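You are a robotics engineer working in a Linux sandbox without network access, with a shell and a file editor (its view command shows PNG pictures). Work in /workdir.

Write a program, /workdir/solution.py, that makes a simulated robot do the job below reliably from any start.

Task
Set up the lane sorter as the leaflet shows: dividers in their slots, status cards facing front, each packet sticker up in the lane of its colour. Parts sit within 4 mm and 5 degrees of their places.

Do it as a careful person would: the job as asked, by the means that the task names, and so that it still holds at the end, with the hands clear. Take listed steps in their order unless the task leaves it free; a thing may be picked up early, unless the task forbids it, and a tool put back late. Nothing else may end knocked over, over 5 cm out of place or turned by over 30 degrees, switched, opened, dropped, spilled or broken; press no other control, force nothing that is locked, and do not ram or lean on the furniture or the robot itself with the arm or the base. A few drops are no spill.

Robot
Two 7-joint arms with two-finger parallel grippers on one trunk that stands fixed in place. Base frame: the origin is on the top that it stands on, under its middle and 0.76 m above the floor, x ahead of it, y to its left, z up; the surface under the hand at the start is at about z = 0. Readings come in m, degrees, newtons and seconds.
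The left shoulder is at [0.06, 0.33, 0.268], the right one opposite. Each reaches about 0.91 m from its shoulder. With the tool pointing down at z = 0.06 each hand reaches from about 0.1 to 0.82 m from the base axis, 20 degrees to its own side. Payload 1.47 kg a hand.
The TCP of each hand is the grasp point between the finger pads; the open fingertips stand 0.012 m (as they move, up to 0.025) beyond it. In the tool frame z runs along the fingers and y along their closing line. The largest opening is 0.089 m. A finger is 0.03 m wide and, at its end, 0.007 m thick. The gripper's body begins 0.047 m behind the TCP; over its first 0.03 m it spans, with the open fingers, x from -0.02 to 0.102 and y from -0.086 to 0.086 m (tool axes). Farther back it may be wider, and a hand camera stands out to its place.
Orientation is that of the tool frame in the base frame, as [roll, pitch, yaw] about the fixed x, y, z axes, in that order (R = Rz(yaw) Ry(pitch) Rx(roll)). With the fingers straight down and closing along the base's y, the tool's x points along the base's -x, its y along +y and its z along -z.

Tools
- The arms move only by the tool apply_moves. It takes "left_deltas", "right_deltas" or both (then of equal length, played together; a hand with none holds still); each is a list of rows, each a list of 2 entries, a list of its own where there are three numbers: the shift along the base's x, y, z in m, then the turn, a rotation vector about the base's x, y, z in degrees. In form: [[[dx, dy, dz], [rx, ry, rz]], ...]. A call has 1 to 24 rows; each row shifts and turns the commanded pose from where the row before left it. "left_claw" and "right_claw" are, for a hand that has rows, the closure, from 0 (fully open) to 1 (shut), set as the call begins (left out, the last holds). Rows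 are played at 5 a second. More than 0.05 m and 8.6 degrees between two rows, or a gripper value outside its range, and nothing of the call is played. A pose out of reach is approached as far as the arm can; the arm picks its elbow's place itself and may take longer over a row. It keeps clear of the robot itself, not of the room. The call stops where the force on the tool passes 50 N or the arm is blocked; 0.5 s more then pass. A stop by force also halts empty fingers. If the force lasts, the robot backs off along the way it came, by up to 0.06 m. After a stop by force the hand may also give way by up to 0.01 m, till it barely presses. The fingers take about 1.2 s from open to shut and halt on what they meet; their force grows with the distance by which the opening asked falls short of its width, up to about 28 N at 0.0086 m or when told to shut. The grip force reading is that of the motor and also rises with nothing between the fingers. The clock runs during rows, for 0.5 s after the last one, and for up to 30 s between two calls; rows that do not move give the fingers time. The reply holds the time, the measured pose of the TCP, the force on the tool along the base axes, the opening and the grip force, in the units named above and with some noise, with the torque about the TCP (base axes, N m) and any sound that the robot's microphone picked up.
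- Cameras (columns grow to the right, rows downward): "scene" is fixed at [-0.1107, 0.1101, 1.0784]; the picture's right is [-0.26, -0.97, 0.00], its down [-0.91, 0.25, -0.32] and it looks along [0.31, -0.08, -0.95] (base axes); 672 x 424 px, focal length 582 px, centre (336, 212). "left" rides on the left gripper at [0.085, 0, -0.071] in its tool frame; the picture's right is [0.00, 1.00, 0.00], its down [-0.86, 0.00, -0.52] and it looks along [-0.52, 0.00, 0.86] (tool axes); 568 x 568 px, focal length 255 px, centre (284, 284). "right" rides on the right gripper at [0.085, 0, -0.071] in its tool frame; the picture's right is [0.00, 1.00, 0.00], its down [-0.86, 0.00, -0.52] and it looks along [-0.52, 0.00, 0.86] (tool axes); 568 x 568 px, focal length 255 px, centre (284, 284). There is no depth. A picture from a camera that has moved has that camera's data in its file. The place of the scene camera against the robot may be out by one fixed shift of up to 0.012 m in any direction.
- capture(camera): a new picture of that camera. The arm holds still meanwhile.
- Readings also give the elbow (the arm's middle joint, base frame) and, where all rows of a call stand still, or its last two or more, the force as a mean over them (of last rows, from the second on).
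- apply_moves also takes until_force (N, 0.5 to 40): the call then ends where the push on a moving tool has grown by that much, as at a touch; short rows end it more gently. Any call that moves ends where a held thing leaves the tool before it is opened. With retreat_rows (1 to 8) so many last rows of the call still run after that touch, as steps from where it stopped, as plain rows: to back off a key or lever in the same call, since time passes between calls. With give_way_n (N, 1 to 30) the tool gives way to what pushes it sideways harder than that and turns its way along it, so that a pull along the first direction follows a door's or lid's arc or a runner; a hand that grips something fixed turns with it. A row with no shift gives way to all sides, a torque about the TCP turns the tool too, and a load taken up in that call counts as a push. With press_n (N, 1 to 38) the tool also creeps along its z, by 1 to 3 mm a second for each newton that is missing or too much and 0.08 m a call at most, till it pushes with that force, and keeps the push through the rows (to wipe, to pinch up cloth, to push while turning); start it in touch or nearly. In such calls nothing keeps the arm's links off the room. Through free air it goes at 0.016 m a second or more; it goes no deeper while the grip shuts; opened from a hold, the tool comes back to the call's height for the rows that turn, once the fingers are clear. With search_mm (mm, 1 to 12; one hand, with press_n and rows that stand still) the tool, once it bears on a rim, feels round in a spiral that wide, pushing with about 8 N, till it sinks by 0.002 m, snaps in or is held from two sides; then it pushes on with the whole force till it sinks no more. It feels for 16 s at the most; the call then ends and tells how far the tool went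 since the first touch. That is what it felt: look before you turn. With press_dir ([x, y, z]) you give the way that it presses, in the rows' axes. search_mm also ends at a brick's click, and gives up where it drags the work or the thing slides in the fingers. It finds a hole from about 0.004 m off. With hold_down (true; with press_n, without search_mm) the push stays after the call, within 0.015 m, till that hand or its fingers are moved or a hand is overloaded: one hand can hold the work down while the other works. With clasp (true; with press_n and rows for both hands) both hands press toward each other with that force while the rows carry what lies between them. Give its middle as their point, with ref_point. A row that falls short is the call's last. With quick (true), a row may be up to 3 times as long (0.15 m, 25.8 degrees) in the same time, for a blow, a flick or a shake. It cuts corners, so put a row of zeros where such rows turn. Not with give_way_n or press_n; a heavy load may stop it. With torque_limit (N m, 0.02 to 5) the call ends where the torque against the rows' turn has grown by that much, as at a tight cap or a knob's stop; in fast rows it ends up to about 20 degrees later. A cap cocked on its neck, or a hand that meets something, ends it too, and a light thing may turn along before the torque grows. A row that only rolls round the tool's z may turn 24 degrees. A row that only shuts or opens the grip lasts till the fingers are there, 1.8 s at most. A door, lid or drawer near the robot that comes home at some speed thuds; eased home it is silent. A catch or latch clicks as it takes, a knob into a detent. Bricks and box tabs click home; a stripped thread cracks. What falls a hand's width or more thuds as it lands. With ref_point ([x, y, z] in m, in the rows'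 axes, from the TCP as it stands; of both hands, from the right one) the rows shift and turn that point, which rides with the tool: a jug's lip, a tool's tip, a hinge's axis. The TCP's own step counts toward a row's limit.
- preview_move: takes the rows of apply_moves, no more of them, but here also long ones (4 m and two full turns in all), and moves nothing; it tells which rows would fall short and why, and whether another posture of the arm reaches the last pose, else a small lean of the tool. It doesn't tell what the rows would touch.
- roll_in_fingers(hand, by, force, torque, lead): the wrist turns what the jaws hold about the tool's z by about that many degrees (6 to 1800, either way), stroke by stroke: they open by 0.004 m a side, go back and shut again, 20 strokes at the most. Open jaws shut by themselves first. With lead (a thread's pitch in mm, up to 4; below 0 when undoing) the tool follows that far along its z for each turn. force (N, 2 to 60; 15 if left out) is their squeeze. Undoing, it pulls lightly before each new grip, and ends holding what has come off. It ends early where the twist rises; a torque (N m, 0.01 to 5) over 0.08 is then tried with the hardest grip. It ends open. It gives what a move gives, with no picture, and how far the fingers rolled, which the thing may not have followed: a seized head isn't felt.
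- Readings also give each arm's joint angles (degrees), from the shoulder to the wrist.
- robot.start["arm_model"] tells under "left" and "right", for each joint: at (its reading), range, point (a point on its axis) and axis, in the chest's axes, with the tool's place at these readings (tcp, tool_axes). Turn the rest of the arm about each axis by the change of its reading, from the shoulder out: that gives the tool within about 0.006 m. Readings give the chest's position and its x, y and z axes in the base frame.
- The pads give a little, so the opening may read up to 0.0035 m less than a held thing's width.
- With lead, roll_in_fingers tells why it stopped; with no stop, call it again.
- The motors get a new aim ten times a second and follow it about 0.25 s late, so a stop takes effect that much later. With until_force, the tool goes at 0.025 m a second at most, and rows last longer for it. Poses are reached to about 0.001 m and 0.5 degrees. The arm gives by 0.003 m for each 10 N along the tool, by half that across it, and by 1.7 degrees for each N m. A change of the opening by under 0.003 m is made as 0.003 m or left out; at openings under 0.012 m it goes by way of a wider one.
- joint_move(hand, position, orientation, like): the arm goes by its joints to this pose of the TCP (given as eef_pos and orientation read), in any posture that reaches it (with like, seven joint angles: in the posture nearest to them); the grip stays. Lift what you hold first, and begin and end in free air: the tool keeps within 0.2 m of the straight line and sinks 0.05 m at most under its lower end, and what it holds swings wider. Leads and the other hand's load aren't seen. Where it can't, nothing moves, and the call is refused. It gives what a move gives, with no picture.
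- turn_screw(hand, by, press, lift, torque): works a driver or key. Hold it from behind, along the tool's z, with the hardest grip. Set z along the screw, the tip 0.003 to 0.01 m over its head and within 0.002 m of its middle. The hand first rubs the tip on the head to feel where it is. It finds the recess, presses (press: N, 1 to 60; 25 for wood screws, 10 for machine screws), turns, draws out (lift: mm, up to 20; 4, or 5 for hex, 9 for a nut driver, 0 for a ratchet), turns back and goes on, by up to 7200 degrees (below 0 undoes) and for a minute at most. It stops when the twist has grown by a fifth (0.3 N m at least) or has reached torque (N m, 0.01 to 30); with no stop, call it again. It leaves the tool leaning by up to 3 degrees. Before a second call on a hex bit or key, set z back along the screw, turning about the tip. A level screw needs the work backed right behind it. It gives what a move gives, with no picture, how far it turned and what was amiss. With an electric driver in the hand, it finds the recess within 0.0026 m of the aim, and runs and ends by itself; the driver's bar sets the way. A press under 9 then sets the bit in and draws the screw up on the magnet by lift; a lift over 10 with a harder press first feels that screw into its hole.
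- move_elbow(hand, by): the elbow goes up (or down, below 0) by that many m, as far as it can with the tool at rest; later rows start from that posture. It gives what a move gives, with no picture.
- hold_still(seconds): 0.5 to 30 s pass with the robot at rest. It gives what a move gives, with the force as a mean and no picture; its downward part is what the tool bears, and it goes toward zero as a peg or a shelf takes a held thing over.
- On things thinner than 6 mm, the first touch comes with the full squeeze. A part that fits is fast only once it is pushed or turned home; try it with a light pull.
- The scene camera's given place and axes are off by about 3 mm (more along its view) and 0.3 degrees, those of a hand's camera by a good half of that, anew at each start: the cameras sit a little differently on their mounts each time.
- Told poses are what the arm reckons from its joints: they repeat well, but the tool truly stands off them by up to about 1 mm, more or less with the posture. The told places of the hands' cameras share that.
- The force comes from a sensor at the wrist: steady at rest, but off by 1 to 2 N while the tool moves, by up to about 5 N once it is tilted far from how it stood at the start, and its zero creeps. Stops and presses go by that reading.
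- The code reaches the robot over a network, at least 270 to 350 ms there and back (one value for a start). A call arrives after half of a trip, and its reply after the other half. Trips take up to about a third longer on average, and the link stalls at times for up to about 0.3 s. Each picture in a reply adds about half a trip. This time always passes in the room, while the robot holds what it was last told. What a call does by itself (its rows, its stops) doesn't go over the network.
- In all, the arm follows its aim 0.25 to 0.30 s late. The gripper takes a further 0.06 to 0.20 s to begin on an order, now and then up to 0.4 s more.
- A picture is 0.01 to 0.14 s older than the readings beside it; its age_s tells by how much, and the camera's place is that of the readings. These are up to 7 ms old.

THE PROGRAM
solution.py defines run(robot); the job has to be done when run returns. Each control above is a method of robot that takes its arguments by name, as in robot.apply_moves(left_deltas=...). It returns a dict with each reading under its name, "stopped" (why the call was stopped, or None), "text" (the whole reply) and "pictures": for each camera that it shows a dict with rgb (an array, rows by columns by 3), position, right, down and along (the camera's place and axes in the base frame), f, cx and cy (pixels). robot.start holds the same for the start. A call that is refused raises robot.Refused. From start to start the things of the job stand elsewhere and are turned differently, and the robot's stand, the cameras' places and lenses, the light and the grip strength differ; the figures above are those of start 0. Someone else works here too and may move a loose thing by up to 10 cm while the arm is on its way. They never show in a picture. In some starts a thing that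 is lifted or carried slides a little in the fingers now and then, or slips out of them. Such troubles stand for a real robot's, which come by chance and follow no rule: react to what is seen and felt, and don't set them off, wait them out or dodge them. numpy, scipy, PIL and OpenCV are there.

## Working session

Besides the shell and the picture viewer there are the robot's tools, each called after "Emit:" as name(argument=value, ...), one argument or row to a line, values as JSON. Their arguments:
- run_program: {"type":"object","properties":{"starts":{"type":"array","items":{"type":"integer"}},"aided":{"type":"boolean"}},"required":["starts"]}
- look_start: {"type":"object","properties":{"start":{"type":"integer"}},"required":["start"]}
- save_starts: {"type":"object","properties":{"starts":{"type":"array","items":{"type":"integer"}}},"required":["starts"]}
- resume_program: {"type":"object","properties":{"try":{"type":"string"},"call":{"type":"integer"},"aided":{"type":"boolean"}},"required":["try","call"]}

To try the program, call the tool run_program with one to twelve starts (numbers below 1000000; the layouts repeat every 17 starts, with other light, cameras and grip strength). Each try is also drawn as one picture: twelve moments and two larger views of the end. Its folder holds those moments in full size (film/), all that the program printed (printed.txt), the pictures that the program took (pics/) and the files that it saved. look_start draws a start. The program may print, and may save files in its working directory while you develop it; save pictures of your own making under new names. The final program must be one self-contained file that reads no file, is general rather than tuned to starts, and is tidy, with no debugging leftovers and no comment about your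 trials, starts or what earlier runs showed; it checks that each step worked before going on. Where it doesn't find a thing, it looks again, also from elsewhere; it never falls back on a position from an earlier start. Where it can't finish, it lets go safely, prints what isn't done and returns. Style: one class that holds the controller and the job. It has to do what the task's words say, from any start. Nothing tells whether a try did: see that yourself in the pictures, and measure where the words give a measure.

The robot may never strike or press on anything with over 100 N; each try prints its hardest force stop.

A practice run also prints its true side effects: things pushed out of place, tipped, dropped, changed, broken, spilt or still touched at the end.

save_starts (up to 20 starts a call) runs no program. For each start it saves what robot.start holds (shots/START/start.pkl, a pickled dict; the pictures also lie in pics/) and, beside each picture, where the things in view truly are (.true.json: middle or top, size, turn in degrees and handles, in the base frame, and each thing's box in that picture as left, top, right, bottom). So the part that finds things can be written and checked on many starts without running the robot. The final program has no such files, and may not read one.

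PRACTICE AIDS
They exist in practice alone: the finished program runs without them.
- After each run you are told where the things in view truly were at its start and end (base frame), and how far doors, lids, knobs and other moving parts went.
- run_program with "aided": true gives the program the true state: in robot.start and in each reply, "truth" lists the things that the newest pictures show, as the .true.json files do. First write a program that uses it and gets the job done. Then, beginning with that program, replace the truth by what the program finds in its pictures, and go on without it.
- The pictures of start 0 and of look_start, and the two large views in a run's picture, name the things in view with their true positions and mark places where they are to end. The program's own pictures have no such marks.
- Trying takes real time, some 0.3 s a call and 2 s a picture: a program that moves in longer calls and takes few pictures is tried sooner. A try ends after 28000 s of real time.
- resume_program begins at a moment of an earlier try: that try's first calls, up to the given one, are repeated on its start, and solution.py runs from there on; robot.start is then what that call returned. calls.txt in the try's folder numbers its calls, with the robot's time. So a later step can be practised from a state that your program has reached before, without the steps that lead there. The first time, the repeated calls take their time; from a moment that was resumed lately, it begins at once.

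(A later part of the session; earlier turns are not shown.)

```bash
cd /workdir; sed -n 1,520p dev/core.py
```

```text
"""Set up the lane sorter as its leaflet shows: dividers, then status cards, then packets.

Every thing is modelled as a few convex blocks. It is found in the hand cameras' pictures by
trying poses against colour maps, and measured by fitting its edges to those in the picture.
Poses are 4 x 4 matrices in m; the sizes of the things are listed in mm.
"""
from contextlib import suppress
from itertools import permutations, product
from types import SimpleNamespace as Record

import cv2
import numpy as np
from scipy.ndimage import grey_closing
from scipy.optimize import least_squares
from scipy.spatial.distance import cdist
from scipy.spatial.transform import Rotation

MM = 0.001
X, Y, Z, YAW, PITCH, ROLL = range(6)

# Rough colour of each kind of surface.
LOOKS = {
    'table': (55, 58, 66), 'grey': (180, 180, 180), 'black': (28, 28, 28),
    'paper': (220, 220, 220), 'rim': (195, 205, 220), 'clear': (80, 80, 80),
    'kraft': (175, 140, 85), 'yellow': (220, 190, 35), 'blue': (75, 135, 220),
    'green': (65, 175, 85), 'red': (220, 70, 60),
}
LOOK_NAMES = list(LOOKS)
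PALETTE = np.array(list(LOOKS.values()), float)
COLOURS = ('yellow', 'blue', 'green', 'red')

# The sorter: x runs from the low front wall to the card holders, y to the left.
FLOOR = 14.5
LANES = (142.5, 47.5, -47.5, -142.5)
DIVIDER_SEATS = (-95, 0, 95)
CARD_SEAT_X, CARD_SEAT_Z = 85, 75
CLEARANCES = {'divider': 0.095, 'card': 0.055, 'packet': 0.045}
# Shifts, along and across the fingers, with which a part is offered to its seat.
SEAT_TRIALS = ((0, 0), (1.5, 0), (-1.5, 0), (0, 1), (0, -1), (3, 0), (-3, 0))
# Seen from behind the fingers, a card seems to stand this much (m) farther along them.
CARD_BIAS = 0.001
# The rack's slots, the packets (length, width, height) and the leaflet's view from above.
DIVIDER_SLOTS = [(0, y, 9) for y in (5, 50, 95)]
CARD_SLOTS = [(x, -68.5, 9) for x in (-75, -25, 25, 75)]
PACKETS = {'yellow': (124, 52, 40), 'blue': (130, 50, 31),
           'green': (120, 54, 35), 'red': (126, 48, 46)}
TRAY_FLOOR = 4
PRINT_CONTRAST = 0.035
LEAFLET_LEAN = 60
LEAFLET_STICKERS = [(54.5, y) for y in (-89.4, -118.9, -148.5, -178.0)]

# A hand's frame is the tool's, flipped so that z points up and the camera sits at -x.
TOOL_DOWN = np.diag([-1.0, 1.0, -1.0])
FULL_OPENING = 0.089
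FINGER_THICKNESS = 0.0145
SHOULDER_X, SHOULDER_Y = 0.06, 0.33
WRIST_MIDDLE = -15
CARRY_Z = 0.22
APPROACH = 0.15
OPEN_X = 0.26  # from here outward a hand can turn without meeting the robot
# Where a fallen part changes hands, and how far apart along it the two grips lie.
HANDOVER_PLACE = (0.34, 0.0, 0.27)
HANDS_APART = 0.05

# How far (pixels) from a model's edge the picture's is looked for, in each round of a fit.
WIDE_RADII, RADII = (9, 7, 5, 4), (4, 3, 2, 2)
BLOCK_FACES = ((0, 1, 3, 2), (4, 6, 7, 5), (0, 4, 5, 1), (2, 3, 7, 6), (0, 2, 6, 4), (1, 5, 7, 3))
BLOCK_EDGES = [(a, a + bit) for a in range(8) for bit in (1, 2, 4) if not a & bit]


class LaneSorterJob:
    """The controller and the job."""

    def __init__(self, robot):
        self.robot = robot
        self.left, self.right = (
            Record(side=side, sign=sign, parent=None, load=None, span=0, mount=np.zeros(6))
            for side, sign in (('left', 1), ('right', -1)))
        self.take_readings(robot.start)
        self.part, self.failed_grips = None, set()
        self.base = self.model_base()
        self.rack = self.model_rack()
        self.leaflet = self.model_leaflet()
        self.dividers = [self.model_divider(number) for number in (1, 2, 3)]
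        self.cards = {colour: self.model_card(colour) for colour in COLOURS}
        self.packets = {colour: self.model_packet(colour) for colour in COLOURS}
        self.parts = [*self.dividers, *self.cards.values(), *self.packets.values()]
        for part in self.parts:
            part.grip, part.done, part.last_place, part.doubts = part.grips[0], False, None, []
            _, part.width, part.height = part.size
            part.middle = self.pose(z=part.height / 2, yaw=self.angles(part.grip)[0])
            # The turns that leave its outline as it is; the first two keep it upright.
            rolls = range(0, 360, 90 if abs(part.width - part.height) < 0.005 else 180)
            part.turns = [part.middle @ self.pose(yaw=yaw, roll=roll) @ np.linalg.inv(part.middle)
                          for roll, yaw in product(rolls, (0, 180))]

    # ---- The job ---------------------------------------------------------------------------

    def run(self):
        try:
            self.prepare()
            for _ in range(3):
                for part in self.parts:
                    if not part.done:
                        self.install(part)
                if self.inspect():
                    break
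        except (RuntimeError, self.robot.Refused) as trouble:
            print(f'Stopped: {trouble}.')
        self.finish()

    def prepare(self):
        """Find the sorter, read the leaflet and give each part its seat."""
        self.use(self.right)
        self.locate(self.right, self.base, (0.29, 0.0))
        self.calibrate(self.right)
        order = self.read_leaflet()
        print('Lanes from left to right:', ', '.join(order))
        for divider, y in zip(self.dividers, DIVIDER_SEATS):
            divider.seat = self.pose_mm(0, y, FLOOR)
        for colour, y in zip(order, LANES):
            self.cards[colour].seat = self.pose_mm(CARD_SEAT_X, y, CARD_SEAT_Z)
            self.packets[colour].seat = self.pose_mm(0, y, FLOOR)
        # Tallest packet first: it can be gripped over the top of any that lies close by.
        self.parts = [*self.dividers, *(self.cards[colour] for colour in order),
                      *sorted(self.packets.values(), key=lambda packet: -packet.height)]
        self.use(self.left)
        self.calibrate(self.left)

    def calibrate(self, hand):
        """Learn how the hand's camera sits on its mount, from three views of the sorter."""
        for attempt in range(3):
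            x, y = self.base.local[:2, 3]
            views = [self.look_down(hand, x, y + hand.sign * aside, z, yaw + 15 * attempt)
                     for aside, z, yaw in ((0.06, 0.22, 30), (0, 0.28, 120), (-0.06, 0.22, 210))]
            if self.fit_mount(hand, views):
                return
            self.locate(hand, self.base, (x, y))
        raise RuntimeError(f'the views of the {hand.side} camera do not agree')

    def read_leaflet(self):
        """The colours of the lanes from left to right, from the leaflet's view from above."""
        x, y = self.base.local[:2, 3]
        for ahead, aside in ((0.14, -0.05), (0.2, -0.1), (0.08, 0.05), (0.14, -0.2), (0.14, 0.2)):
            self.travel(self.right, self.pose(min(x + ahead, 0.48), y + aside, 0.32, 0, -20))
            view = self.look(self.right)
            if not self.search(self.leaflet, view, (x + 0.2, y), 0.22):
                continue
            maps = self.colour_maps(view)
            pixels = self.project(view, self.carry(self.leaflet.local, self.leaflet.stickers))
            for order in permutations(COLOURS):
                if all(self.lookup(maps[colour], pixel) > 0.3
                       for colour, pixel in zip(order, pixels)):
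                    return order
        raise RuntimeError('the leaflet cannot be read')

    def install(self, part):
        """Bring a part to its seat; after any trouble look for it anew and start over."""
        self.part, lost, misses = part, part.local is None, 0
        for _ in range(12):
            hand = chosen = part.hand
            try:
                self.use(hand)
                upright = not lost or self.find(hand, part)
                if not (upright and self.pick(hand, part)):
                    misses += upright
                    if upright and misses < 3:
                        raise RuntimeError(f'it does not stand ready for the {hand.side} hand')
                    self.find_fallen(hand, part)
                    hand = self.take_up(hand, part)
                self.place(hand, part)
                part.done = self.check(hand, part)
                if part.done:
                    return
                print(f'The {part.name} does not sit right yet.')
                lost = False
            except (RuntimeError, self.robot.Refused) as trouble:
                print(f'The {part.name}: {trouble}.')
                for each in (self.left, self.right):
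                    self.put_back(each)
                lost = part.hand is chosen or part.local is None
        raise RuntimeError(f'the {part.name} will not go to its seat')

    def pick(self, hand, part):
        """Measure an upright part, grip it and lift it; say whether it stood ready for that."""
        if not self.choose_grip(hand, part):
            return False
        view = self.look_at(hand, part)
        # A packet that lies on top of something fits too, but less well.
        demand = 0.7 if part.kind == 'packet' else 0
        if not self.track(part, view, (X, Y, YAW, part.tilt), demand=demand):
            return False
        if part.kind == 'card':
            self.orient(part, [view], part.turns[:2])
            if not self.choose_grip(hand, part):
                return False
        left, right = self.finger_margins(part, view)
        opening = part.width + left + right
        aim = part.grip @ self.pose(y=(left - right) / 2)
        self.come_over(hand, self.where(part) @ aim, 0.04, opening)
        if not self.confirm(hand, part):
            return False
        goal = self.level(self.where(part) @ aim)
        if self.feel_down(hand, goal, 3) and hand.local[Z, 3] > goal[Z, 3] + 0.004:
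            if part.kind == 'packet' and part.parent is self.base:
                self.centre_in_lane(hand, part)
            elif abs(left - right) > 0.002:
                self.draw_aside(hand, part, np.sign(left - right))
            raise RuntimeError('the fingers met something')
        if not self.confirm(hand, part):
            return False
        self.grasp(hand, part, part.width)
        part.origin = Record(parent=part.parent, local=part.local)
        self.take_on(hand, part)
        self.move(hand, self.level(hand.local, rise=0.035), step=0.015)
        return True

    def confirm(self, hand, part):
        """Whether, seen from close by, the part stands in line between the fingers."""
        free = {'divider': (Y, YAW), 'card': (X, YAW), 'packet': (X, Y, YAW)}[part.kind]
        return self.track(part, self.look(hand), (*free, part.tilt), reach=5)

    def place(self, hand, part):
        """Lower the held part into its seat, and let go once it bears there."""
        for attempt, (along, across) in enumerate(SEAT_TRIALS):
            goal = self.where(self.base) @ part.seat @ np.linalg.inv(part.local)
            viewpoint = self.level(goal, CARRY_Z)
            if part.kind == 'card':
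                viewpoint[:2, 3] += 0.4 * (self.base.local[:2, 3] - viewpoint[:2, 3])
            self.travel(hand, viewpoint)
            if not self.track(self.base, self.look(hand)):
                self.locate(hand, self.base, self.base.local[:2, 3])
                continue
            goal = self.where(self.base) @ part.seat @ np.linalg.inv(part.local)
            goal = goal @ self.pose_mm(along, across)
            self.come_over(hand, goal, CLEARANCES[part.kind])
            touched = self.feel_down(hand, self.pose(z=-0.006) @ goal,
                                     3 if part.kind == 'packet' else 5)
            # A part that has slid down in the fingers bears early; the check after it tells.
            allowance = 0.011 if part.kind == 'packet' or attempt == 0 else 0.022
            seated = touched and hand.local[Z, 3] < goal[Z, 3] + allowance
            if seated and (attempt > 0 or part.kind == 'packet' or self.base_stayed(hand)):
                self.let_go(hand, self.base)
                return
            print(f'The {part.name} did not come to rest in its seat; lifting it again.')
        raise RuntimeError('it does not go in')

    def base_stayed(self, hand):
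        """Whether the sorter is still where it was measured; if not, a plate would fall over."""
        before = self.base.local
        seen = self.track(self.base, self.look(hand), reach=5)
        moved, self.base.local = self.difference(before, self.base.local)[0], before
        return seen and moved < 0.004

    def check(self, hand, part):
        """Look at a part that was just let go, and say whether it sits in its seat."""
        return self.is_seated(part, self.look_at(hand, part), 0.003)

    def is_seated(self, part, view, tolerance):
        before = part.local
        if part.kind == 'packet':
            seen = self.track(part, view, (X, Y, YAW, Z))
        else:
            part.local = part.seat
            seen = self.track(part, view, (Z, PITCH) if part.kind == 'divider' else (Z, ROLL))
            if part.kind == 'card':
                seen = seen and self.has_its_colour(part, view)
                self.orient(part, [view], part.turns[:2])
        if not seen:
            part.local = before
        *aside, up = part.local[:3, 3] - part.seat[:3, 3]
        turn = self.difference(part.local, part.seat)[1]
        down = up < (0.0035 if part.kind == 'card' else 0.006)
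        return seen and down and np.hypot(*aside) < tolerance and turn < 3.5

    def inspect(self):
        """Look into each lane once more, and mark what has left its seat as not done."""
        hand = self.right
        self.use(hand)
        confirmed = set()
        for packet in self.packets.values():
            view = self.look_at(hand, packet)
            confirmed |= {part.name for part in self.parts
                          if abs(part.seat[Y, 3] - packet.seat[Y, 3]) < 0.05
                          and self.is_seated(part, view, 0.0035)}
        for part in self.parts:
            if part.name not in confirmed:
                self.use(part.hand)
                part.done = self.is_seated(part, self.look_at(part.hand, part), 0.0035)
        return all(part.done for part in self.parts)

    def finish(self):
        for hand in (self.left, self.right):
            try:
                self.put_back(hand)
                self.park(hand)
            except (RuntimeError, self.robot.Refused) as trouble:
                print(f'The {hand.side} hand could not be cleared away: {trouble}.')
        undone = [part.name for part in self.parts if not part.done]
        print('Not done: ' + ', '.join(undone) if undone else 'The lane sorter is set up.')

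    # ---- Looking for things ----------------------------------------------------------------

    def look_down(self, hand, x, y, z, yaw, opening=None):
        """A view from above a point, or from as near to that as the free space allows."""
        middle = 0 if self.base.local is None else self.base.local[Y, 3]
        x, y = np.clip((x, y), (OPEN_X, middle - 0.48), (0.42, middle + 0.48))
        self.travel(hand, self.pose(x, y, z, hand.sign * yaw), opening)
        return self.look(hand)

    def locate(self, hand, thing, centre):
        if not self.seek(hand, thing, [centre]):
            raise RuntimeError(f'the {thing.name} is not to be seen')

    def seek(self, hand, thing, centres, z=0.0):
        """Search for an upright thing round some points, from one viewpoint after another."""
        viewpoints = ((0, 0.34, 20), (0, 0.3, 110), (0, 0.32, 200),
                      (-0.15, 0.36, 160), (0.12, 0.38, 60))
        for (aside, height, yaw), (x, y) in list(product(viewpoints, centres))[:6]:
            view = self.look_down(hand, x, y + hand.sign * aside, height, yaw)
            if self.search(thing, view, (x, y), 0.24, z):
                return True
        return False

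    def find(self, hand, part):
        """Look for a part that is still to be installed; say whether it stands ready to pick."""
        middle = self.base.local[:2, 3]
        if part.local is not None:
            part.last_place = self.where(part)[:2, 3]
        if part.kind == 'packet':
            centres = [centre for centre in (part.last_place, middle + (0.08, -0.33), middle)
                       if centre is not None]
            if not self.seek(hand, part, centres, TRAY_FLOOR * MM):
                return False
            self.attach(part, self.base)
            if (np.abs(part.local[:2, 3]) < (0.09, 0.2)).all():
                part.local[Z, 3] = FLOOR * MM
            else:
                self.attach(part, None)
            part.last_place = self.where(part)[:2, 3]
            part.origin = Record(parent=part.parent, local=part.local)
            return True
        centre = middle + (0.06, 0.35) if self.rack.local is None else self.rack.local[:2, 3]
        self.locate(hand, self.rack, centre)
        for aside, yaw in ((-0.04, 180), (0.02, 150), (-0.08, 90)):
            x, y = self.rack.local[:2, 3]
            view = self.look_down(hand, x, y + aside, CARRY_Z, yaw)
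            self.track(self.rack, view)
            self.take_stock(view)
            if part.local is not None:
                return True
        # One that slipped from the fingers may have dropped into its seat.
        part.parent, part.local = self.base, part.seat
        if not self.check(hand, part):
            part.local = None
        return part.local is not None

    def take_stock(self, view):
        """Tell the waiting plates their slots; if a divider is missing, the first gets none."""
        waiting = [part for part in self.parts if part.kind != 'packet' and not part.done]
        for part in waiting:
            part.parent, part.local = self.rack, None
        slots = DIVIDER_SLOTS[::-1]
        for part in reversed(waiting):
            if part.kind == 'card':
                scores = [self.likeness(part, view, self.rack.local @ self.pose_mm(*slot))
                          for slot in CARD_SLOTS]
                choices = [CARD_SLOTS[index] for index in np.argsort(scores)[::-1]]
            else:
                choices = slots
            while choices and part.local is None:
                slot = part.local = self.pose_mm(*choices.pop(0))
                seen = self.track(part, view) and (
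                    part.kind != 'card' or self.has_its_colour(part, view))
                aside = (part.local - slot)[:3, 3] @ part.grips[0][:3, Y]
                if not seen or abs(aside) > 0.006:
                    part.local = None

    def other_packets(self, part, view, centre):
        """The packets other than this part that are in their lanes or show round a point."""
        return [other for other in self.packets.values() if other is not part and (
            other.done or (other.local is not None and self.track(other, view))
            or self.search(other, view, centre, 0.2, TRAY_FLOOR * MM))]

    def look_at(self, hand, part):
        """A view of a part from above, of a plate from a little aside; it finds the sorter too."""
        for _ in range(3):
            viewpoint = self.level(self.where(part) @ part.grip, CARRY_Z)
            if part.kind != 'packet':
                centre = self.base.local[:2, 3] if part.parent is self.base else (1, 0)
                aside = viewpoint[:2, Y] * 0.06
                viewpoint[:2, 3] += aside * np.copysign(1, aside @ (centre - viewpoint[:2, 3]))
            self.travel(hand, viewpoint, FULL_OPENING if part.kind == 'packet' else None)
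            view = self.look(hand)
            if part.parent is not self.base or self.track(self.base, view):
                return view
            self.locate(hand, self.base, self.base.local[:2, 3])
        raise RuntimeError('the sorter cannot be made out')

    # ---- Gripping --------------------------------------------------------------------------

    def choose_grip(self, hand, part):
        """Choose a grip that suits both taking and seating a part, or leave it to the other arm."""
        cards = [self.edge_points([card]) for card in self.cards.values() if card.done]
        choices = []
        for grip in part.grips:
            ends = self.level(self.where(part) @ grip), self.base.local @ part.seat @ grip
            clear = all(self.headroom(end, 0, card) > 0 for end, card in product(ends, cards))
            if clear and (hand.side, id(grip)) not in self.failed_grips:
                oddness = 1500 * abs(grip[X, 3]) + 4 * abs(self.angles(grip)[1])
                choices.append((oddness + sum(self.strain(hand, end) for end in ends), grip, ends))
        for _, grip, ends in sorted(choices, key=lambda choice: choice[0]):
            if all(self.plan(hand, end)[1] for end in ends):
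                part.grip = grip
                return True
        part.hand = self.other(hand)
        return False

    def finger_margins(self, part, view):
        """How wide of a part to keep the fingers, on its left and on its right."""
        if part.kind != 'packet':
            return 0.01, 0.01
        pose = self.where(part) @ part.grip
        neighbours = [self.base, *self.dividers, *self.other_packets(part, view, pose[:2, 3])]
        x, y, _ = self.carry(np.linalg.inv(pose), self.edge_points(neighbours)).T
        rooms = [(side * y[(np.abs(x) < 0.02) & (side * y > 0)]).min(initial=1) - part.width / 2
                 for side in (1, -1)]
        return np.clip((np.array(rooms) - FINGER_THICKNESS) / 2, 0.0015, 0.012)

    def draw_aside(self, hand, part, side):
        """With a finger resting on a lower neighbour, draw the packet away by its upper edge."""
        self.move(hand, self.level(hand.local, rise=0.0015))
        self.grasp(hand, part, part.width)
        self.move(hand, hand.local @ self.pose(y=side * 0.01), step=0.005, until_force=5)
        self.set_opening(hand, part.width + 0.008)

    def centre_in_lane(self, hand, part):
        """Drag a packet to the middle of the lane that it lies in, to make room for the fingers."""
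        lane = min(LANES, key=lambda y: abs(y * MM - part.local[Y, 3]))
        middle = self.base.local @ self.pose_mm(0, lane, FLOOR, 180 * (part.local[X, X] < 0))
        top = self.where(part) @ self.pose(z=part.height + self.fingertip(0))
        self.drag(hand, part, top, middle @ np.linalg.inv(self.where(part)))

    def drag(self, hand, part, touch, pull):
        """Press the shut fingertips lightly on a part and draw it along."""
        self.reach_down(hand, touch @ self.pose(z=-0.004), 0)
        self.move(hand, pull @ hand.local, step=0.003, press_n=4)
        self.move(hand, self.level(hand.local, CARRY_Z))
        part.parent, part.local = None, pull @ self.where(part)

    def set_opening(self, hand, opening):
        self.move(hand, hand.local, opening=opening)

    def grasp(self, hand, part, span):
        """Close the fingers on a part that is so wide between them; on a packet, gently."""
        before, hand.span = hand.opening, span
        self.set_opening(hand, span - 0.006 if part.kind == 'packet' else max(span - 0.012, 0))
        if not self.holds(hand):
            self.set_opening(hand, before)
            raise RuntimeError('the grip missed')

    @staticmethod
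    def holds(hand):
        return max(hand.span - 0.0045, 0.001) < hand.opening < hand.span + 0.004

    def take_on(self, hand, part):
        """Note that the hand holds the part at its grip, centred and squared by the fingers."""
        self.attach(part, hand)
        hand.load = part
        along, _, up = self.carry(part.local, part.grip[:3, 3])
        along -= CARD_BIAS if part.kind == 'card' else 0
        part.local = self.pose(along, 0, up) @ np.linalg.inv(part.grip)

    def let_go(self, hand, support):
        part, hand.load = hand.load, None
        self.attach(part, support)
        self.set_opening(hand, hand.span + (0.005 if part.kind == 'packet' else 0.018))

    def put_back(self, hand):
        """Set down what the hand still holds where it was taken from."""
        part = hand.load
        if part is None:
            return
        support = part.origin.parent
        pose = part.origin.local if support is None else support.local @ part.origin.local
        goal = pose @ np.linalg.inv(part.local)
        with suppress(RuntimeError):
            self.come_over(hand, goal, 0.06)
        with suppress(RuntimeError):
            if hand.load:
                self.feel_down(hand, self.level(hand.local, goal[Z, 3] - 0.006), 3)
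        if hand.load:
            self.let_go(hand, support)

    # ---- A part that has fallen ------------------------------------------------------------

    def find_fallen(self, hand, part):
        """Look from three sides round where a part was lost, then round what was found."""
        centre, part.parent, part.local = part.last_place, None, None
        elsewhere = () if centre is None else ((0, 0.15), (0, -0.15), (0.12, 0), (-0.12, 0), (0, 0))
        for attempt, aside in enumerate(elsewhere):
            views = [self.look_down(hand, *centre, 0.25, yaw - 15 * attempt, FULL_OPENING)
                     for yaw in (210, 120, 30)]
            self.track(self.base, views[-1], reach=5)
            self.other_packets(part, views[-1], centre)
            middle, score = self.search_fallen(part, views, centre)
            part.local = middle @ np.linalg.inv(part.middle)
            for radii in () if part.kind == 'divider' else (WIDE_RADII, RADII):
                part.doubts = self.orient(part, views, part.turns)
                score = self.refine(part, views, range(6), radii=radii)
            # A faint match counts only when it shows in the same place twice.
            leeway = 0.06 if score > 0.42 else 0.008 if score > 0.2 else 0
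            if np.linalg.norm(middle[:2, 3] - centre) < leeway:
                return
            centre = middle[:2, 3] if score > 0.33 else part.last_place + aside
            part.local = None
        raise RuntimeError('it is not to be found')

    def take_up(self, hand, part):
        """Lift a fallen part; return the hand that in the end holds it from its top."""
```

```bash
cd /workdir; sed -n 520,1010p dev/core.py
```

```text
        """Lift a fallen part; return the hand that in the end holds it from its top."""
        way = self.best_way(hand, self.ways_up(part))
        if way is None and part.kind == 'card':
            raise RuntimeError('it cannot be taken by its faces')
        if way is None:
            self.drag_clear(hand, part)
            raise RuntimeError('it needed more room')
        hand = way.hand
        self.reach_down(hand, way.goal, way.opening)
        self.move(hand, hand.local @ self.pose(z=way.advance))
        self.grasp(hand, part, way.span)
        part.grip = way.grip
        self.take_on(hand, part)
        self.move(hand, self.pose(z=0.03) @ hand.local @ self.pose(z=0.03), step=0.01)
        for _ in range(2):
            if part.kind == 'packet' and part.doubts:
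                self.show(hand, part)
        while part.local[Z, Z] < 0.5:
            hand = self.hand_over(hand, part)
        if part.kind == 'divider':
            # Either end may go to the front.
            part.local = min(part.local @ part.turns[:2], key=lambda local: self.strain(
                hand, self.base.local @ part.seat @ np.linalg.inv(local)))
        part.grip = np.linalg.inv(part.local)
        if part.kind == 'packet' and part.grip[X, X] < 0:
            part.origin = Record(parent=self.base, local=part.seat @ part.turns[1])
            raise RuntimeError('it is held the wrong way round')
        return hand

    def side_grip(self, part, turn, along):
        """A grip over any long side of a part: its pose, its span, and the depth it can spare."""
        _, span, depth = part.size @ np.abs(turn[:3, :3])
        bite = np.clip(depth - 0.02, 0.008, 0.022)
        grip = part.middle @ turn @ self.pose(along, 0, depth / 2 - bite + self.fingertip(span))
        return grip, span, bite - min(depth, 0.01)

    def ways_up(self, part):
        """Grips on a fallen part that have room round them, each with a cost."""
        obstacles = self.obstacles(part)
        ways = []
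        # A card must not be squeezed edge to edge.
        rolls = [0] if part.kind == 'card' else [0, 90, 180, 270]
        for share, yaw, roll in product(np.linspace(-0.32, 0.32, 7), (0, 180), rolls):
            along = share * part.size[X]
            grip, span, spare = self.side_grip(part, self.pose(yaw=yaw, roll=roll), along)
            lean = np.degrees(np.arccos(np.clip((part.local @ grip)[Z, Z], -1, 1)))
            # A grip that is not from the top must leave an end free for the other hand.
            if lean > 55 or (roll and along + HANDS_APART > part.size[X] / 2 - 0.012):
                continue
            cost = 2 * lean + (100 + along / MM if roll else abs(along) / MM)
            if part.kind == 'packet' and (yaw == 0) != (roll % 180 == 0):
                cost += 300
            for margin in (0.007, 0.005, 0.003):
                opening = span + 2 * margin
                # The fingertips come forward as they close.
                advance = self.fingertip(span) - self.fingertip(opening)
                goal = part.local @ grip @ self.pose(z=-advance)
                room = min(self.headroom(goal, opening, obstacles), 0.003)
                if room > -spare - 0.003:
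                    ways.append(Record(cost=cost - 8000 * room - 10000 * margin, goal=goal,
                                       opening=opening, advance=advance, grip=grip, span=span))
        return ways

    def drag_clear(self, hand, part):
        """Drag a fallen part toward more room."""
        obstacles, rim = self.obstacles(part), self.carry(part.local, part.points[::3])
        walls = obstacles[obstacles[:, Z] > rim[:, Z].min() + 0.004, :2]

        def crowding(shift):
            gaps = [cdist(walls, rim[:, :2] + share * shift).min(1) for share in (0.5, 1)]
            return np.sum((np.array(gaps) + 0.004) ** -2)

        shifts = [self.pose(yaw=yaw)[:2, X] * length
                  for yaw, length in product(range(0, 360, 20), (0.015, 0.04))]
        pull = self.pose(*min(shifts, key=crowding))
        ways = []
        middle = part.local @ part.middle
        rise = 1 / np.abs(2 * middle[Z, :3] / part.size).max()
        for share, yaw in product(np.linspace(-0.32, 0.32, 5), range(0, 360, 30)):
            spot = self.carry(middle, part.size * (share, 0, 0))
            goal = self.pose(*spot, yaw) @ self.pose(z=rise + self.fingertip(0))
            room = min(self.headroom(end, 0, obstacles) for end in (goal, pull @ goal))
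            if room > -0.001:
                ways.append(Record(cost=150 * abs(share) - 3000 * min(room, 0.01), goal=goal))
        way = self.best_way(hand, ways)
        if way is None:
            raise RuntimeError('there is no room to get at it')
        self.drag(way.hand, part, way.goal, pull)

    def best_way(self, hand, ways):
        """The cheapest of these ways to a part that this hand, or else the other, can go."""
        for each in (hand, self.other(hand)) if ways else ():
            self.use(each)
            for way in sorted(ways, key=lambda way: way.cost + self.strain(each, way.goal))[:12]:
                if all(self.plan(each, way.goal @ self.pose(z=back))[1] for back in (0, APPROACH)):
                    way.hand = each
                    return way
        return None

    def obstacles(self, part):
        """Points on the other things' edges, and on the ground round a part."""
        steps = np.arange(-0.2, 0.2, 0.004)
        ground = np.array(list(product(*(part.local[:2, 3, None] + steps), [0.0])))
        for thing in (self.rack, self.base):
            *half, top = thing.corners[:8].max(0)
            spots = self.carry(np.linalg.inv(thing.local), ground)[:, :2]
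            ground[(np.abs(spots) < half).all(1), Z] = top
        others = [thing for thing in self.known_things() if thing is not part]
        return np.r_[ground, self.edge_points(others)]

    def headroom(self, pose, opening, obstacles):
        """How far a hand at this pose could go on along its fingers without meeting anything."""
        x, y, z = self.carry(np.linalg.inv(pose), obstacles).T
        outward = (np.abs(y) - opening / 2) / MM
        fingers = np.interp(outward, (8, 17, 26, 42, 43), (0, 36, 36, 61, 999)) * MM
        underside = np.where(np.abs(x) < 0.017, fingers - self.fingertip(opening), 1)
        body = (-0.11 < x) & (x < 0.021) & (np.abs(y) < 0.06)
        return (np.where(body, np.minimum(underside, 0.047), underside) - z).min()

    def hold_out(self, hand):
        """Hold out a part at a slant, with its top toward the other hand."""
        self.use(hand)
        yaw = 0 if hand.sign * hand.load.local[Y, Z] < -0.5 else 180
        self.travel(hand, self.pose(*HANDOVER_PLACE, roll=-45 * hand.sign) @ self.pose(yaw=yaw))

    def show(self, hand, packet):
        """Let the other hand's camera see whether the sticker is where it is thought to be."""
        self.hold_out(hand)
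        other = self.other(hand)
        slant = self.pose(*HANDOVER_PLACE, roll=45 * hand.sign)
        self.travel(other, slant @ self.pose(0, 0.11 * other.sign, 0.11), FULL_OPENING)
        view = self.look(other)
        held = packet.local
        self.track(packet, view, (X, Y, Z), reach=5)
        seen = packet.local
        packet.doubts = self.orient(packet, [view], packet.doubts)
        packet.local = held @ np.linalg.inv(seen) @ packet.local

    def hand_over(self, giver, part):
        """Pass a part to the other hand, which takes it a quarter turn nearer to its top."""
        taker = self.other(giver)
        self.hold_out(giver)
        # The hands meet back to back and at a right angle.
        middle = part.local @ part.middle
        turn = self.pose(yaw=180, roll=90 * np.sign(giver.local[Z, Y]))
        turn[:3, :3] = middle[:3, :3].T @ turn[:3, :3]
        part.grip, span, _ = self.side_grip(part, turn, min(middle[X, 3] - HANDS_APART, 0))
        opening = FULL_OPENING if span > 0.01 else 0.028
        if part.kind == 'packet':
            self.travel(taker, self.where(part) @ part.grip @ self.pose(z=APPROACH), opening)
            self.track(part, self.look(taker), (X, Y, Z), reach=15)
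        if self.reach_down(taker, self.where(part) @ part.grip, opening):
            self.move(taker, taker.local @ self.pose(z=APPROACH))
            raise RuntimeError('the other hand met something')
        self.grasp(taker, part, span)
        self.let_go(giver, None)
        self.take_on(taker, part)
        self.move(giver, giver.local @ self.pose(z=0.1))
        self.use(taker)
        return taker

    # ---- Poses -----------------------------------------------------------------------------

    @staticmethod
    def pose(x=0.0, y=0.0, z=0.0, yaw=0.0, pitch=0.0, roll=0.0):
        matrix = np.eye(4)
        matrix[:3, :3] = Rotation.from_euler('ZYX', (yaw, pitch, roll), degrees=True).as_matrix()
        matrix[:3, 3] = x, y, z
        return matrix

    def pose_mm(self, x=0.0, y=0.0, z=0.0, *angles):
        return self.pose(x * MM, y * MM, z * MM, *angles)

    @staticmethod
    def angles(pose):
        """Yaw, pitch and roll of a pose."""
        return Rotation.from_matrix(pose[:3, :3]).as_euler('ZYX', degrees=True)

    @staticmethod
    def carry(pose, points):
        return points @ pose[:3, :3].T + pose[:3, 3]

    @staticmethod
    def difference(first, second):
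        """Distance (m) and turn (degrees) between two poses."""
        turn = Rotation.from_matrix(first[:3, :3].T @ second[:3, :3]).magnitude()
        return np.linalg.norm(first[:3, 3] - second[:3, 3]), np.degrees(turn)

    def where(self, thing):
        """Pose in the robot's frame; a thing rides with its parent: rack, sorter or hand."""
        return thing.local if thing.parent is None else self.where(thing.parent) @ thing.local

    def known_things(self):
        things = (self.base, self.rack, self.leaflet, *self.parts)
        return [thing for thing in things if thing.local is not None]

    def edge_points(self, things):
        return np.concatenate([self.carry(self.where(thing), thing.points) for thing in things])

    def attach(self, thing, parent):
        pose = self.where(thing)
        thing.parent = parent
        thing.local = pose if parent is None else np.linalg.inv(self.where(parent)) @ pose

    # ---- Models ----------------------------------------------------------------------------

    @staticmethod
    def block(xs, ys, zs):
        return np.array(list(product(sorted(xs), sorted(ys), sorted(zs))), float)

    @staticmethod
    def fence(xs, ys, z, margin):
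        """Pairs of points, just inside and just outside a rectangle's sides."""
        steps = (np.arange(8) + 1) / 9
        pairs = []
        for step, side in product(steps, (0, 1)):
            inward = margin * np.array((1, -1)) * (1 - 2 * side)
            pairs.append([(xs[side] + d, np.interp(step, (0, 1), ys), z) for d in inward])
            pairs.append([(np.interp(step, (0, 1), xs), ys[side] + d, z) for d in inward])
        return np.array(pairs)

    @staticmethod
    def model(name, blocks, probes, agreement=0.5, corner_radius=0, thin=False, **details):
        """A thing made of blocks (corners, look or six looks), with probes to find it by.

        A probe is a colour map's name, a weight, and pairs of points of which the first
        is higher in that map than the second. Agreement is the share of its edges that
        must show in a picture for it to count as seen. Of a thin thing, only the outline is used.
        """
        planes, looks, points, directions = [], [], [], []
        for corners, look in blocks:
            faces = corners[np.array(BLOCK_FACES)] * MM
            normals = np.cross(faces[:, 2] - faces[:, 0], faces[:, 3] - faces[:, 1])
            normals /= np.linalg.norm(normals, axis=1, keepdims=True)
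            planes.append(np.c_[normals, -(normals * faces.mean(1)).sum(1)])
            looks.append([LOOK_NAMES.index(each) for each in np.broadcast_to(look, 6)])
            for start, end in corners[np.array(BLOCK_EDGES)]:
                length = np.linalg.norm(end - start)
                straight = length - 2 * corner_radius
                count = int(straight / 4)
                for step in range(count):
                    direction = (end - start) / length
                    distance = corner_radius + straight * (step + 0.5) / count
                    points.append((start + direction * distance) * MM)
                    directions.append(direction)
        return Record(
            name=name, parent=None, local=None, planes=np.array(planes), looks=np.array(looks),
            corners=np.concatenate([corners for corners, _ in blocks]) * MM,
            points=np.array(points), directions=np.array(directions), agreement=agreement,
            thin=thin,
            probes=[(key, weight, np.array(pairs, float) * MM) for key, weight, pairs in probes],
            **details)

    def model_base(self):
        blocks = [(self.block((-88, 90), (-198, 198), (0, FLOOR)), 'grey'),
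                  (self.block((-88, -80), (-198, 198), (FLOOR, 28)), 'grey'),
                  (self.block((80, 90), (-198, 198), (FLOOR, 75.5)), 'grey')]
        for side in (-1, 1):
            wall = self.block((-80, 80), (190 * side, 198 * side), (FLOOR, 70))
            wall[[1, 3], Z] = 40
            blocks.append((wall, 'grey'))
        for y in DIVIDER_SEATS:
            blocks.append((self.block((-80, -71), (y - 5.6, y + 5.6), (FLOOR, 40)), 'black'))
            blocks.append((self.block((71, 80), (y - 5.6, y + 5.6), (FLOOR, 56)), 'black'))
        for y in LANES:
            blocks.append((self.block((86.5, 90), (y - 43.5, y + 43.5), (75.5, 105)), 'black'))
            blocks.append((self.block((80, 86.5), (y - 36, y + 36), (75.5, 80)), 'black'))
            for side in (-1, 1):
                post = self.block((80, 86.5), (y + 36 * side, y + 43.5 * side), (75.5, 104))
                blocks.append((post, 'black'))
        walls = self.fence((-88, 86), (-198, 198), 0, 12)
        walls[..., Z] = np.interp(walls[..., X], (-76, -60, 74), (28, 44, 74))
        holders = [((55, y + d, 50), (86, y + d, 92)) for y in LANES for d in (-25, 25)]
        ribs = [((x, y + d, z), (x, y, z))
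                for y in DIVIDER_SEATS for d in (-25, 25) for x, z in ((-75, 36), (75, 48))]
        probes = [('light', 0.65, walls), ('light', 0.2, holders), ('light', 0.15, ribs)]
        return self.model('sorter base', blocks, probes)

    def model_rack(self):
        blocks = [(self.block((-100, 100), (-115, 115), (8.8, 9)), 'kraft')]
        for (x, y, z), side in product(CARD_SLOTS, (-1, 1)):
            clip = self.block((x + 1.5 * side, x + 5.5 * side), (y - 31, y + 31), (z, z + 18))
            blocks.append((clip, 'kraft'))
        cards = [((x, y + d, z + 45), (x, d - y, z + 45))
                 for x, y, z in CARD_SLOTS for d in (-20, 20)]
        probes = [('kraft', 0.7, self.fence((-100, 100), (-115, 115), 9, 10)),
                  ('vivid', 0.3, cards)]
        return self.model('rack', blocks, probes, agreement=0.3)

    def model_leaflet(self):
        """The sheet leans back from its lower edge, which is at the origin."""
        lean = self.pose(z=8, pitch=-LEAFLET_LEAN)
        sheet = self.carry(lean, self.block((0, 297), (-210, 210), (-1, 0)))
        border = self.carry(lean, self.fence((0, 297), (-210, 210), 0, 14))
        stickers = self.carry(lean, np.array([(*spot, 0) for spot in LEAFLET_STICKERS])) * MM
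        return self.model('leaflet', [(sheet, 'paper')], [('light', 1, border)], agreement=0.15,
                          stickers=stickers)

    def model_divider(self, number):
        plate = self.block((-79, 79), (-1.5, 1.5), (0, 65))
        looks = ('rim', 'rim', 'clear', 'clear', 'rim', 'rim')
        return self.model(f'divider {number}', [(plate, looks)], [], corner_radius=6,
                          kind='divider', hand=self.left, size=np.array([158, 3, 65]) * MM,
                          grips=[self.pose_mm(0, 0, 66, yaw) for yaw in (0, 180)],
                          tilt=ROLL)

    def model_card(self, colour):
        """The print is on the face toward -x."""
        plate = self.block((-1, 1), (-39, 39), (0, 60))
        border = self.fence((-39, 39), (15, 60), 0, 8)[..., (Z, X, Y)]
        lettering = [[(-1, y, z) for y in range(-30, 31)] for z in range(31, 47, 2)]
        return self.model(f'{colour} card', [(plate, colour)], [(colour, 1, border)], thin=True,
                          kind='card', hand=self.left, size=np.array([78, 2, 60]) * MM,
                          colour=colour, mark=np.array(lettering) * MM,
                          grips=[self.pose_mm(0, 0, 63, yaw, pitch)
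                                 for yaw in (90, 270) for pitch in (0, 15, -15)],
                          tilt=PITCH)

    def model_packet(self, colour):
        """The sticker is at the end toward -x, the white label at the other."""
        length, width, height = PACKETS[colour]
        sticker = -0.243 * length + np.array((-23, 23)), (-21, 21)
        label = 0.228 * length + np.array((-28, 28)), (-18, 18)
        # The card is rounded and dented, so its outline lies a little inside the full size.
        x, y = length / 2 - 0.8, width / 2 - 0.8
        box = self.block((-x, x), (-y, y), (0, height))
        blocks = [(box, 'kraft'), (self.block(*sticker, (height, height + 0.1)), colour),
                  (self.block(*label, (height, height + 0.1)), 'paper')]
        probes = [(colour, 0.6, self.fence(*sticker, height, 6)),
                  ('light', 0.4, self.fence(*label, height, 5))]
        patch = [[(-0.243 * length + x, y, height + 0.1) for x in np.linspace(-18, 18, 61)]
                 for y in range(-14, 15, 4)]
        depth = max(12, height - 22)
        grip_z = (height - depth) * MM + self.fingertip(width * MM)
        return self.model(f'{colour} packet', blocks, probes, agreement=0.42,
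                          kind='packet', hand=self.right, size=np.array(PACKETS[colour]) * MM,
                          colour=colour, mark=np.array(patch) * MM,
                          grips=[self.pose(ahead, 0, grip_z) for ahead in (0, 0.02, 0.042)],
                          tilt=Z)

    @staticmethod
    def fingertip(opening):
        """How far the fingertips stand beyond the TCP at this opening."""
        return np.sqrt(0.055 ** 2 - (opening / 2 - 0.009) ** 2) - 0.0299

    # ---- Pictures --------------------------------------------------------------------------

    def look(self, hand):
        """A new view of the hand's camera, with a mask of what the gripper leaves free."""
        self.take_readings(self.robot.hold_still(seconds=0.5))
        picture = self.robot.capture(camera=hand.side)['pictures'][hand.side]
        told = np.eye(4)
        axes = np.array([picture['right'], picture['down'], picture['along']], float).T
        told[:3, :3] = Rotation.from_matrix(axes).as_matrix()
        told[:3, 3] = picture['position']
        image = cv2.GaussianBlur(picture['rgb'].astype(np.float32), (0, 0), 0.7)
        view = Record(hand=hand, told=told, image=image, focal=picture['f'], maps=None,
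                      centre=np.array([picture['cx'], picture['cy']]) - 0.5)
        half, tip = hand.opening / 2, -self.fingertip(hand.opening)
        knuckle = tip + 0.061
        pieces = [self.block((-0.021, 0.02), (-0.04, 0.04), (0.047, 0.07))]
        for side in (-1, 1):
            finger = self.block((-0.016, 0.016), (0, 1), (tip, tip + 0.036))
            finger[:, Y] = side * (half + np.tile((0, 0, 0.008, 0.017), 2))
            link = self.block((-0.016, 0.016), (0, 1), (tip + 0.036, knuckle + 0.012))
            link[:, Y] = side * np.tile((half, 0.008, half + 0.026, half + 0.034), 2)
            pieces += [finger, link]
        blocked = np.zeros(image.shape[:2], np.uint8)
        for piece in pieces:
            pixels = self.project(view, self.carry(hand.local, piece))
            cv2.fillConvexPoly(blocked, cv2.convexHull(pixels.round().astype(np.int32)), 1)
        blocked[int(view.centre[1] + 0.70 * view.focal):] = 1
        blocked[0] = blocked[:, 0] = blocked[:, -1] = 1
        view.free = cv2.dilate(blocked, np.ones((13, 13), np.uint8)) == 0
        return view

    def camera(self, view):
        """The camera's pose: the told one, corrected by how it sits on its mount."""
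        return view.told @ self.pose_mm(*view.hand.mount)

    def project(self, view, points):
        camera = self.camera(view)
        seen = (points - camera[:3, 3]) @ camera[:3, :3]
        return seen[..., :2] / np.maximum(seen[..., 2:], 1e-4) * view.focal + view.centre

    @staticmethod
    def lookup(array, pixels, *layer):
        """Nearest values; pixels outside the picture take those of its border."""
        rows = np.clip(pixels[..., 1] + 0.5, 0, array.shape[0] - 1).astype(int)
        columns = np.clip(pixels[..., 0] + 0.5, 0, array.shape[1] - 1).astype(int)
        return array[(rows, columns, *layer)]

    @staticmethod
    def chroma(rgb):
        return (rgb - rgb.mean(-1, keepdims=True)) / (rgb.sum(-1, keepdims=True) + 20)

    def colour_maps(self, view):
        """How much each pixel looks like each colour, like kraft, and light (0 to about 1)."""
        if view.maps is None:
            image = cv2.GaussianBlur(view.image, (0, 0), 1.0)
            chroma = self.chroma(image)
            view.maps = {}
            for name in (*COLOURS, 'kraft'):
                wanted = self.chroma(np.array(LOOKS[name], np.float32))
                size = np.linalg.norm(wanted)
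                along = chroma @ wanted / size
                across = np.sqrt(np.maximum((chroma ** 2).sum(-1) - along ** 2, 0))
                view.maps[name] = np.clip((along - 1.5 * across) / size, 0, 1)
            view.maps['vivid'] = np.max([view.maps[name] for name in COLOURS], axis=0)
            view.maps['light'] = 0.5 * np.log(image.min(-1) + 15)
            for values in view.maps.values():
                values[~view.free] = np.nan
        return view.maps

    def strange_lines(self, view, part):
        """For eight directions, how clearly a rim like the part's shows that no known thing has."""
        if part.kind == 'divider':
            shade = view.image[..., 2] / float(np.percentile(view.image, 90))
        else:
            looks = [part.colour] + ['kraft'] * (part.kind == 'packet')
            patches = np.nan_to_num(np.max([self.colour_maps(view)[look] for look in looks], 0))
            shade = 2 * np.hypot(*np.gradient(np.minimum(patches, 0.6)))
        xx, xy, yy = (cv2.Sobel(shade, -1, 2 - order, order, scale=0.25) for order in range(3))
        known = np.zeros((8, *shade.shape), np.uint8)
        for thing in self.known_things():
            outline = self.outline(view, thing)
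            columns, rows = self.edge_pixels(outline, self.where(thing)).round().astype(int).T
            known[self.direction(outline.normals) - 4, rows, columns] = 1
        lines = []
        for way in range(8):
            cos, sin = float(np.cos(way * np.pi / 8)), float(np.sin(way * np.pi / 8))
            reach = np.array([round(4 * cos), round(4 * sin)])
            stroke = cv2.line(np.zeros((9, 9), np.float32), 4 - reach, 4 + reach, 1)
            across = xx * sin ** 2 - 2 * xy * sin * cos + yy * cos ** 2
            ridge = cv2.filter2D(-across - np.abs(xx + yy - across), -1, stroke / stroke.sum())
            line = np.maximum(ridge, 0) / (np.abs(ridge) + 0.006)
            explained = cv2.dilate(known[[way - 1, way, way - 7]].max(0), np.ones((5, 5)))
            lines.append(np.where(view.free, np.minimum(line, 1 - 0.75 * explained), 0.15))
        return np.array(lines, np.float32)

    @staticmethod
    def direction(steps):
        """In which of eight directions these steps in a picture run."""
        return np.round(np.arctan2(steps[..., 1], steps[..., 0]) * 8 / np.pi).astype(int) % 8

    def cast(self, view, pixels):
        """Depth, look and normal of the known surface that shows at each of these pixels."""
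        camera = self.camera(view)
        rays = np.c_[(pixels - view.centre) / view.focal, np.ones(len(pixels))] @ camera[:3, :3].T
        depth = np.full(len(pixels), np.inf)
        look = np.full(len(pixels), LOOK_NAMES.index('table'))
        normal = np.zeros((len(pixels), 3))
        for thing in self.known_things():
            inverse = np.linalg.inv(self.where(thing))
            height = thing.planes @ (inverse @ camera[:, 3])
            slope = (thing.planes[..., :3] @ (inverse[:3, :3] @ rays.T)) + 1e-12
            reach = -height[..., None] / slope
            entries = np.where(slope < 0, reach, -np.inf)
            entry, leave = entries.max(1), np.where(slope > 0, reach, np.inf).min(1)
            entry[(entry > leave) | (entry < 0)] = np.inf
            hit = np.flatnonzero(entry.min(0) < depth)
            block = entry[:, hit].argmin(0)
            face = entries[block, :, hit].argmax(1)
            depth[hit] = entry[block, hit]
            look[hit] = thing.looks[block, face]
            normal[hit] = thing.planes[block, face, :3] @ inverse[:3, :3]
        return depth, look, normal

    def unhidden(self, view, points):
        """Indices of the points that neither the gripper nor a known thing hides."""
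        pixels = self.project(view, points)
        free = np.flatnonzero(self.lookup(view.free, pixels))
        camera = self.camera(view)
        depth = (points[free] - camera[:3, 3]) @ camera[:3, 2]
        return free[self.cast(view, pixels[free])[0] > depth - 0.0005]

    def outline(self, view, thing):
        """The thing's edge points in sight, each with the change of colour to expect across it."""
        pose = self.where(thing)
        seen = self.unhidden(view, self.carry(pose, thing.points))
        points = thing.points[seen]
        pixels = self.project(view, self.carry(pose, points))
        along = self.project(view, self.carry(pose, points + MM * thing.directions[seen])) - pixels
        length = np.linalg.norm(along, axis=1)
        normals = along[:, ::-1] * (-1, 1) / (length[:, None] + 1e-9)
        ahead, behind = (self.cast(view, pixels + side * normals) for side in (0.8, -0.8))
        level = (ahead[2] * behind[2]).sum(1) > 0.99
        level &= np.isclose(ahead[0], behind[0], atol=0.004)
        first, second = PALETTE[ahead[1]], PALETTE[behind[1]]
        plain = (ahead[1] == behind[1]) & (level | (first.max(1) < 75) | thing.thin)
        hue = self.chroma(first) - self.chroma(second)
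```

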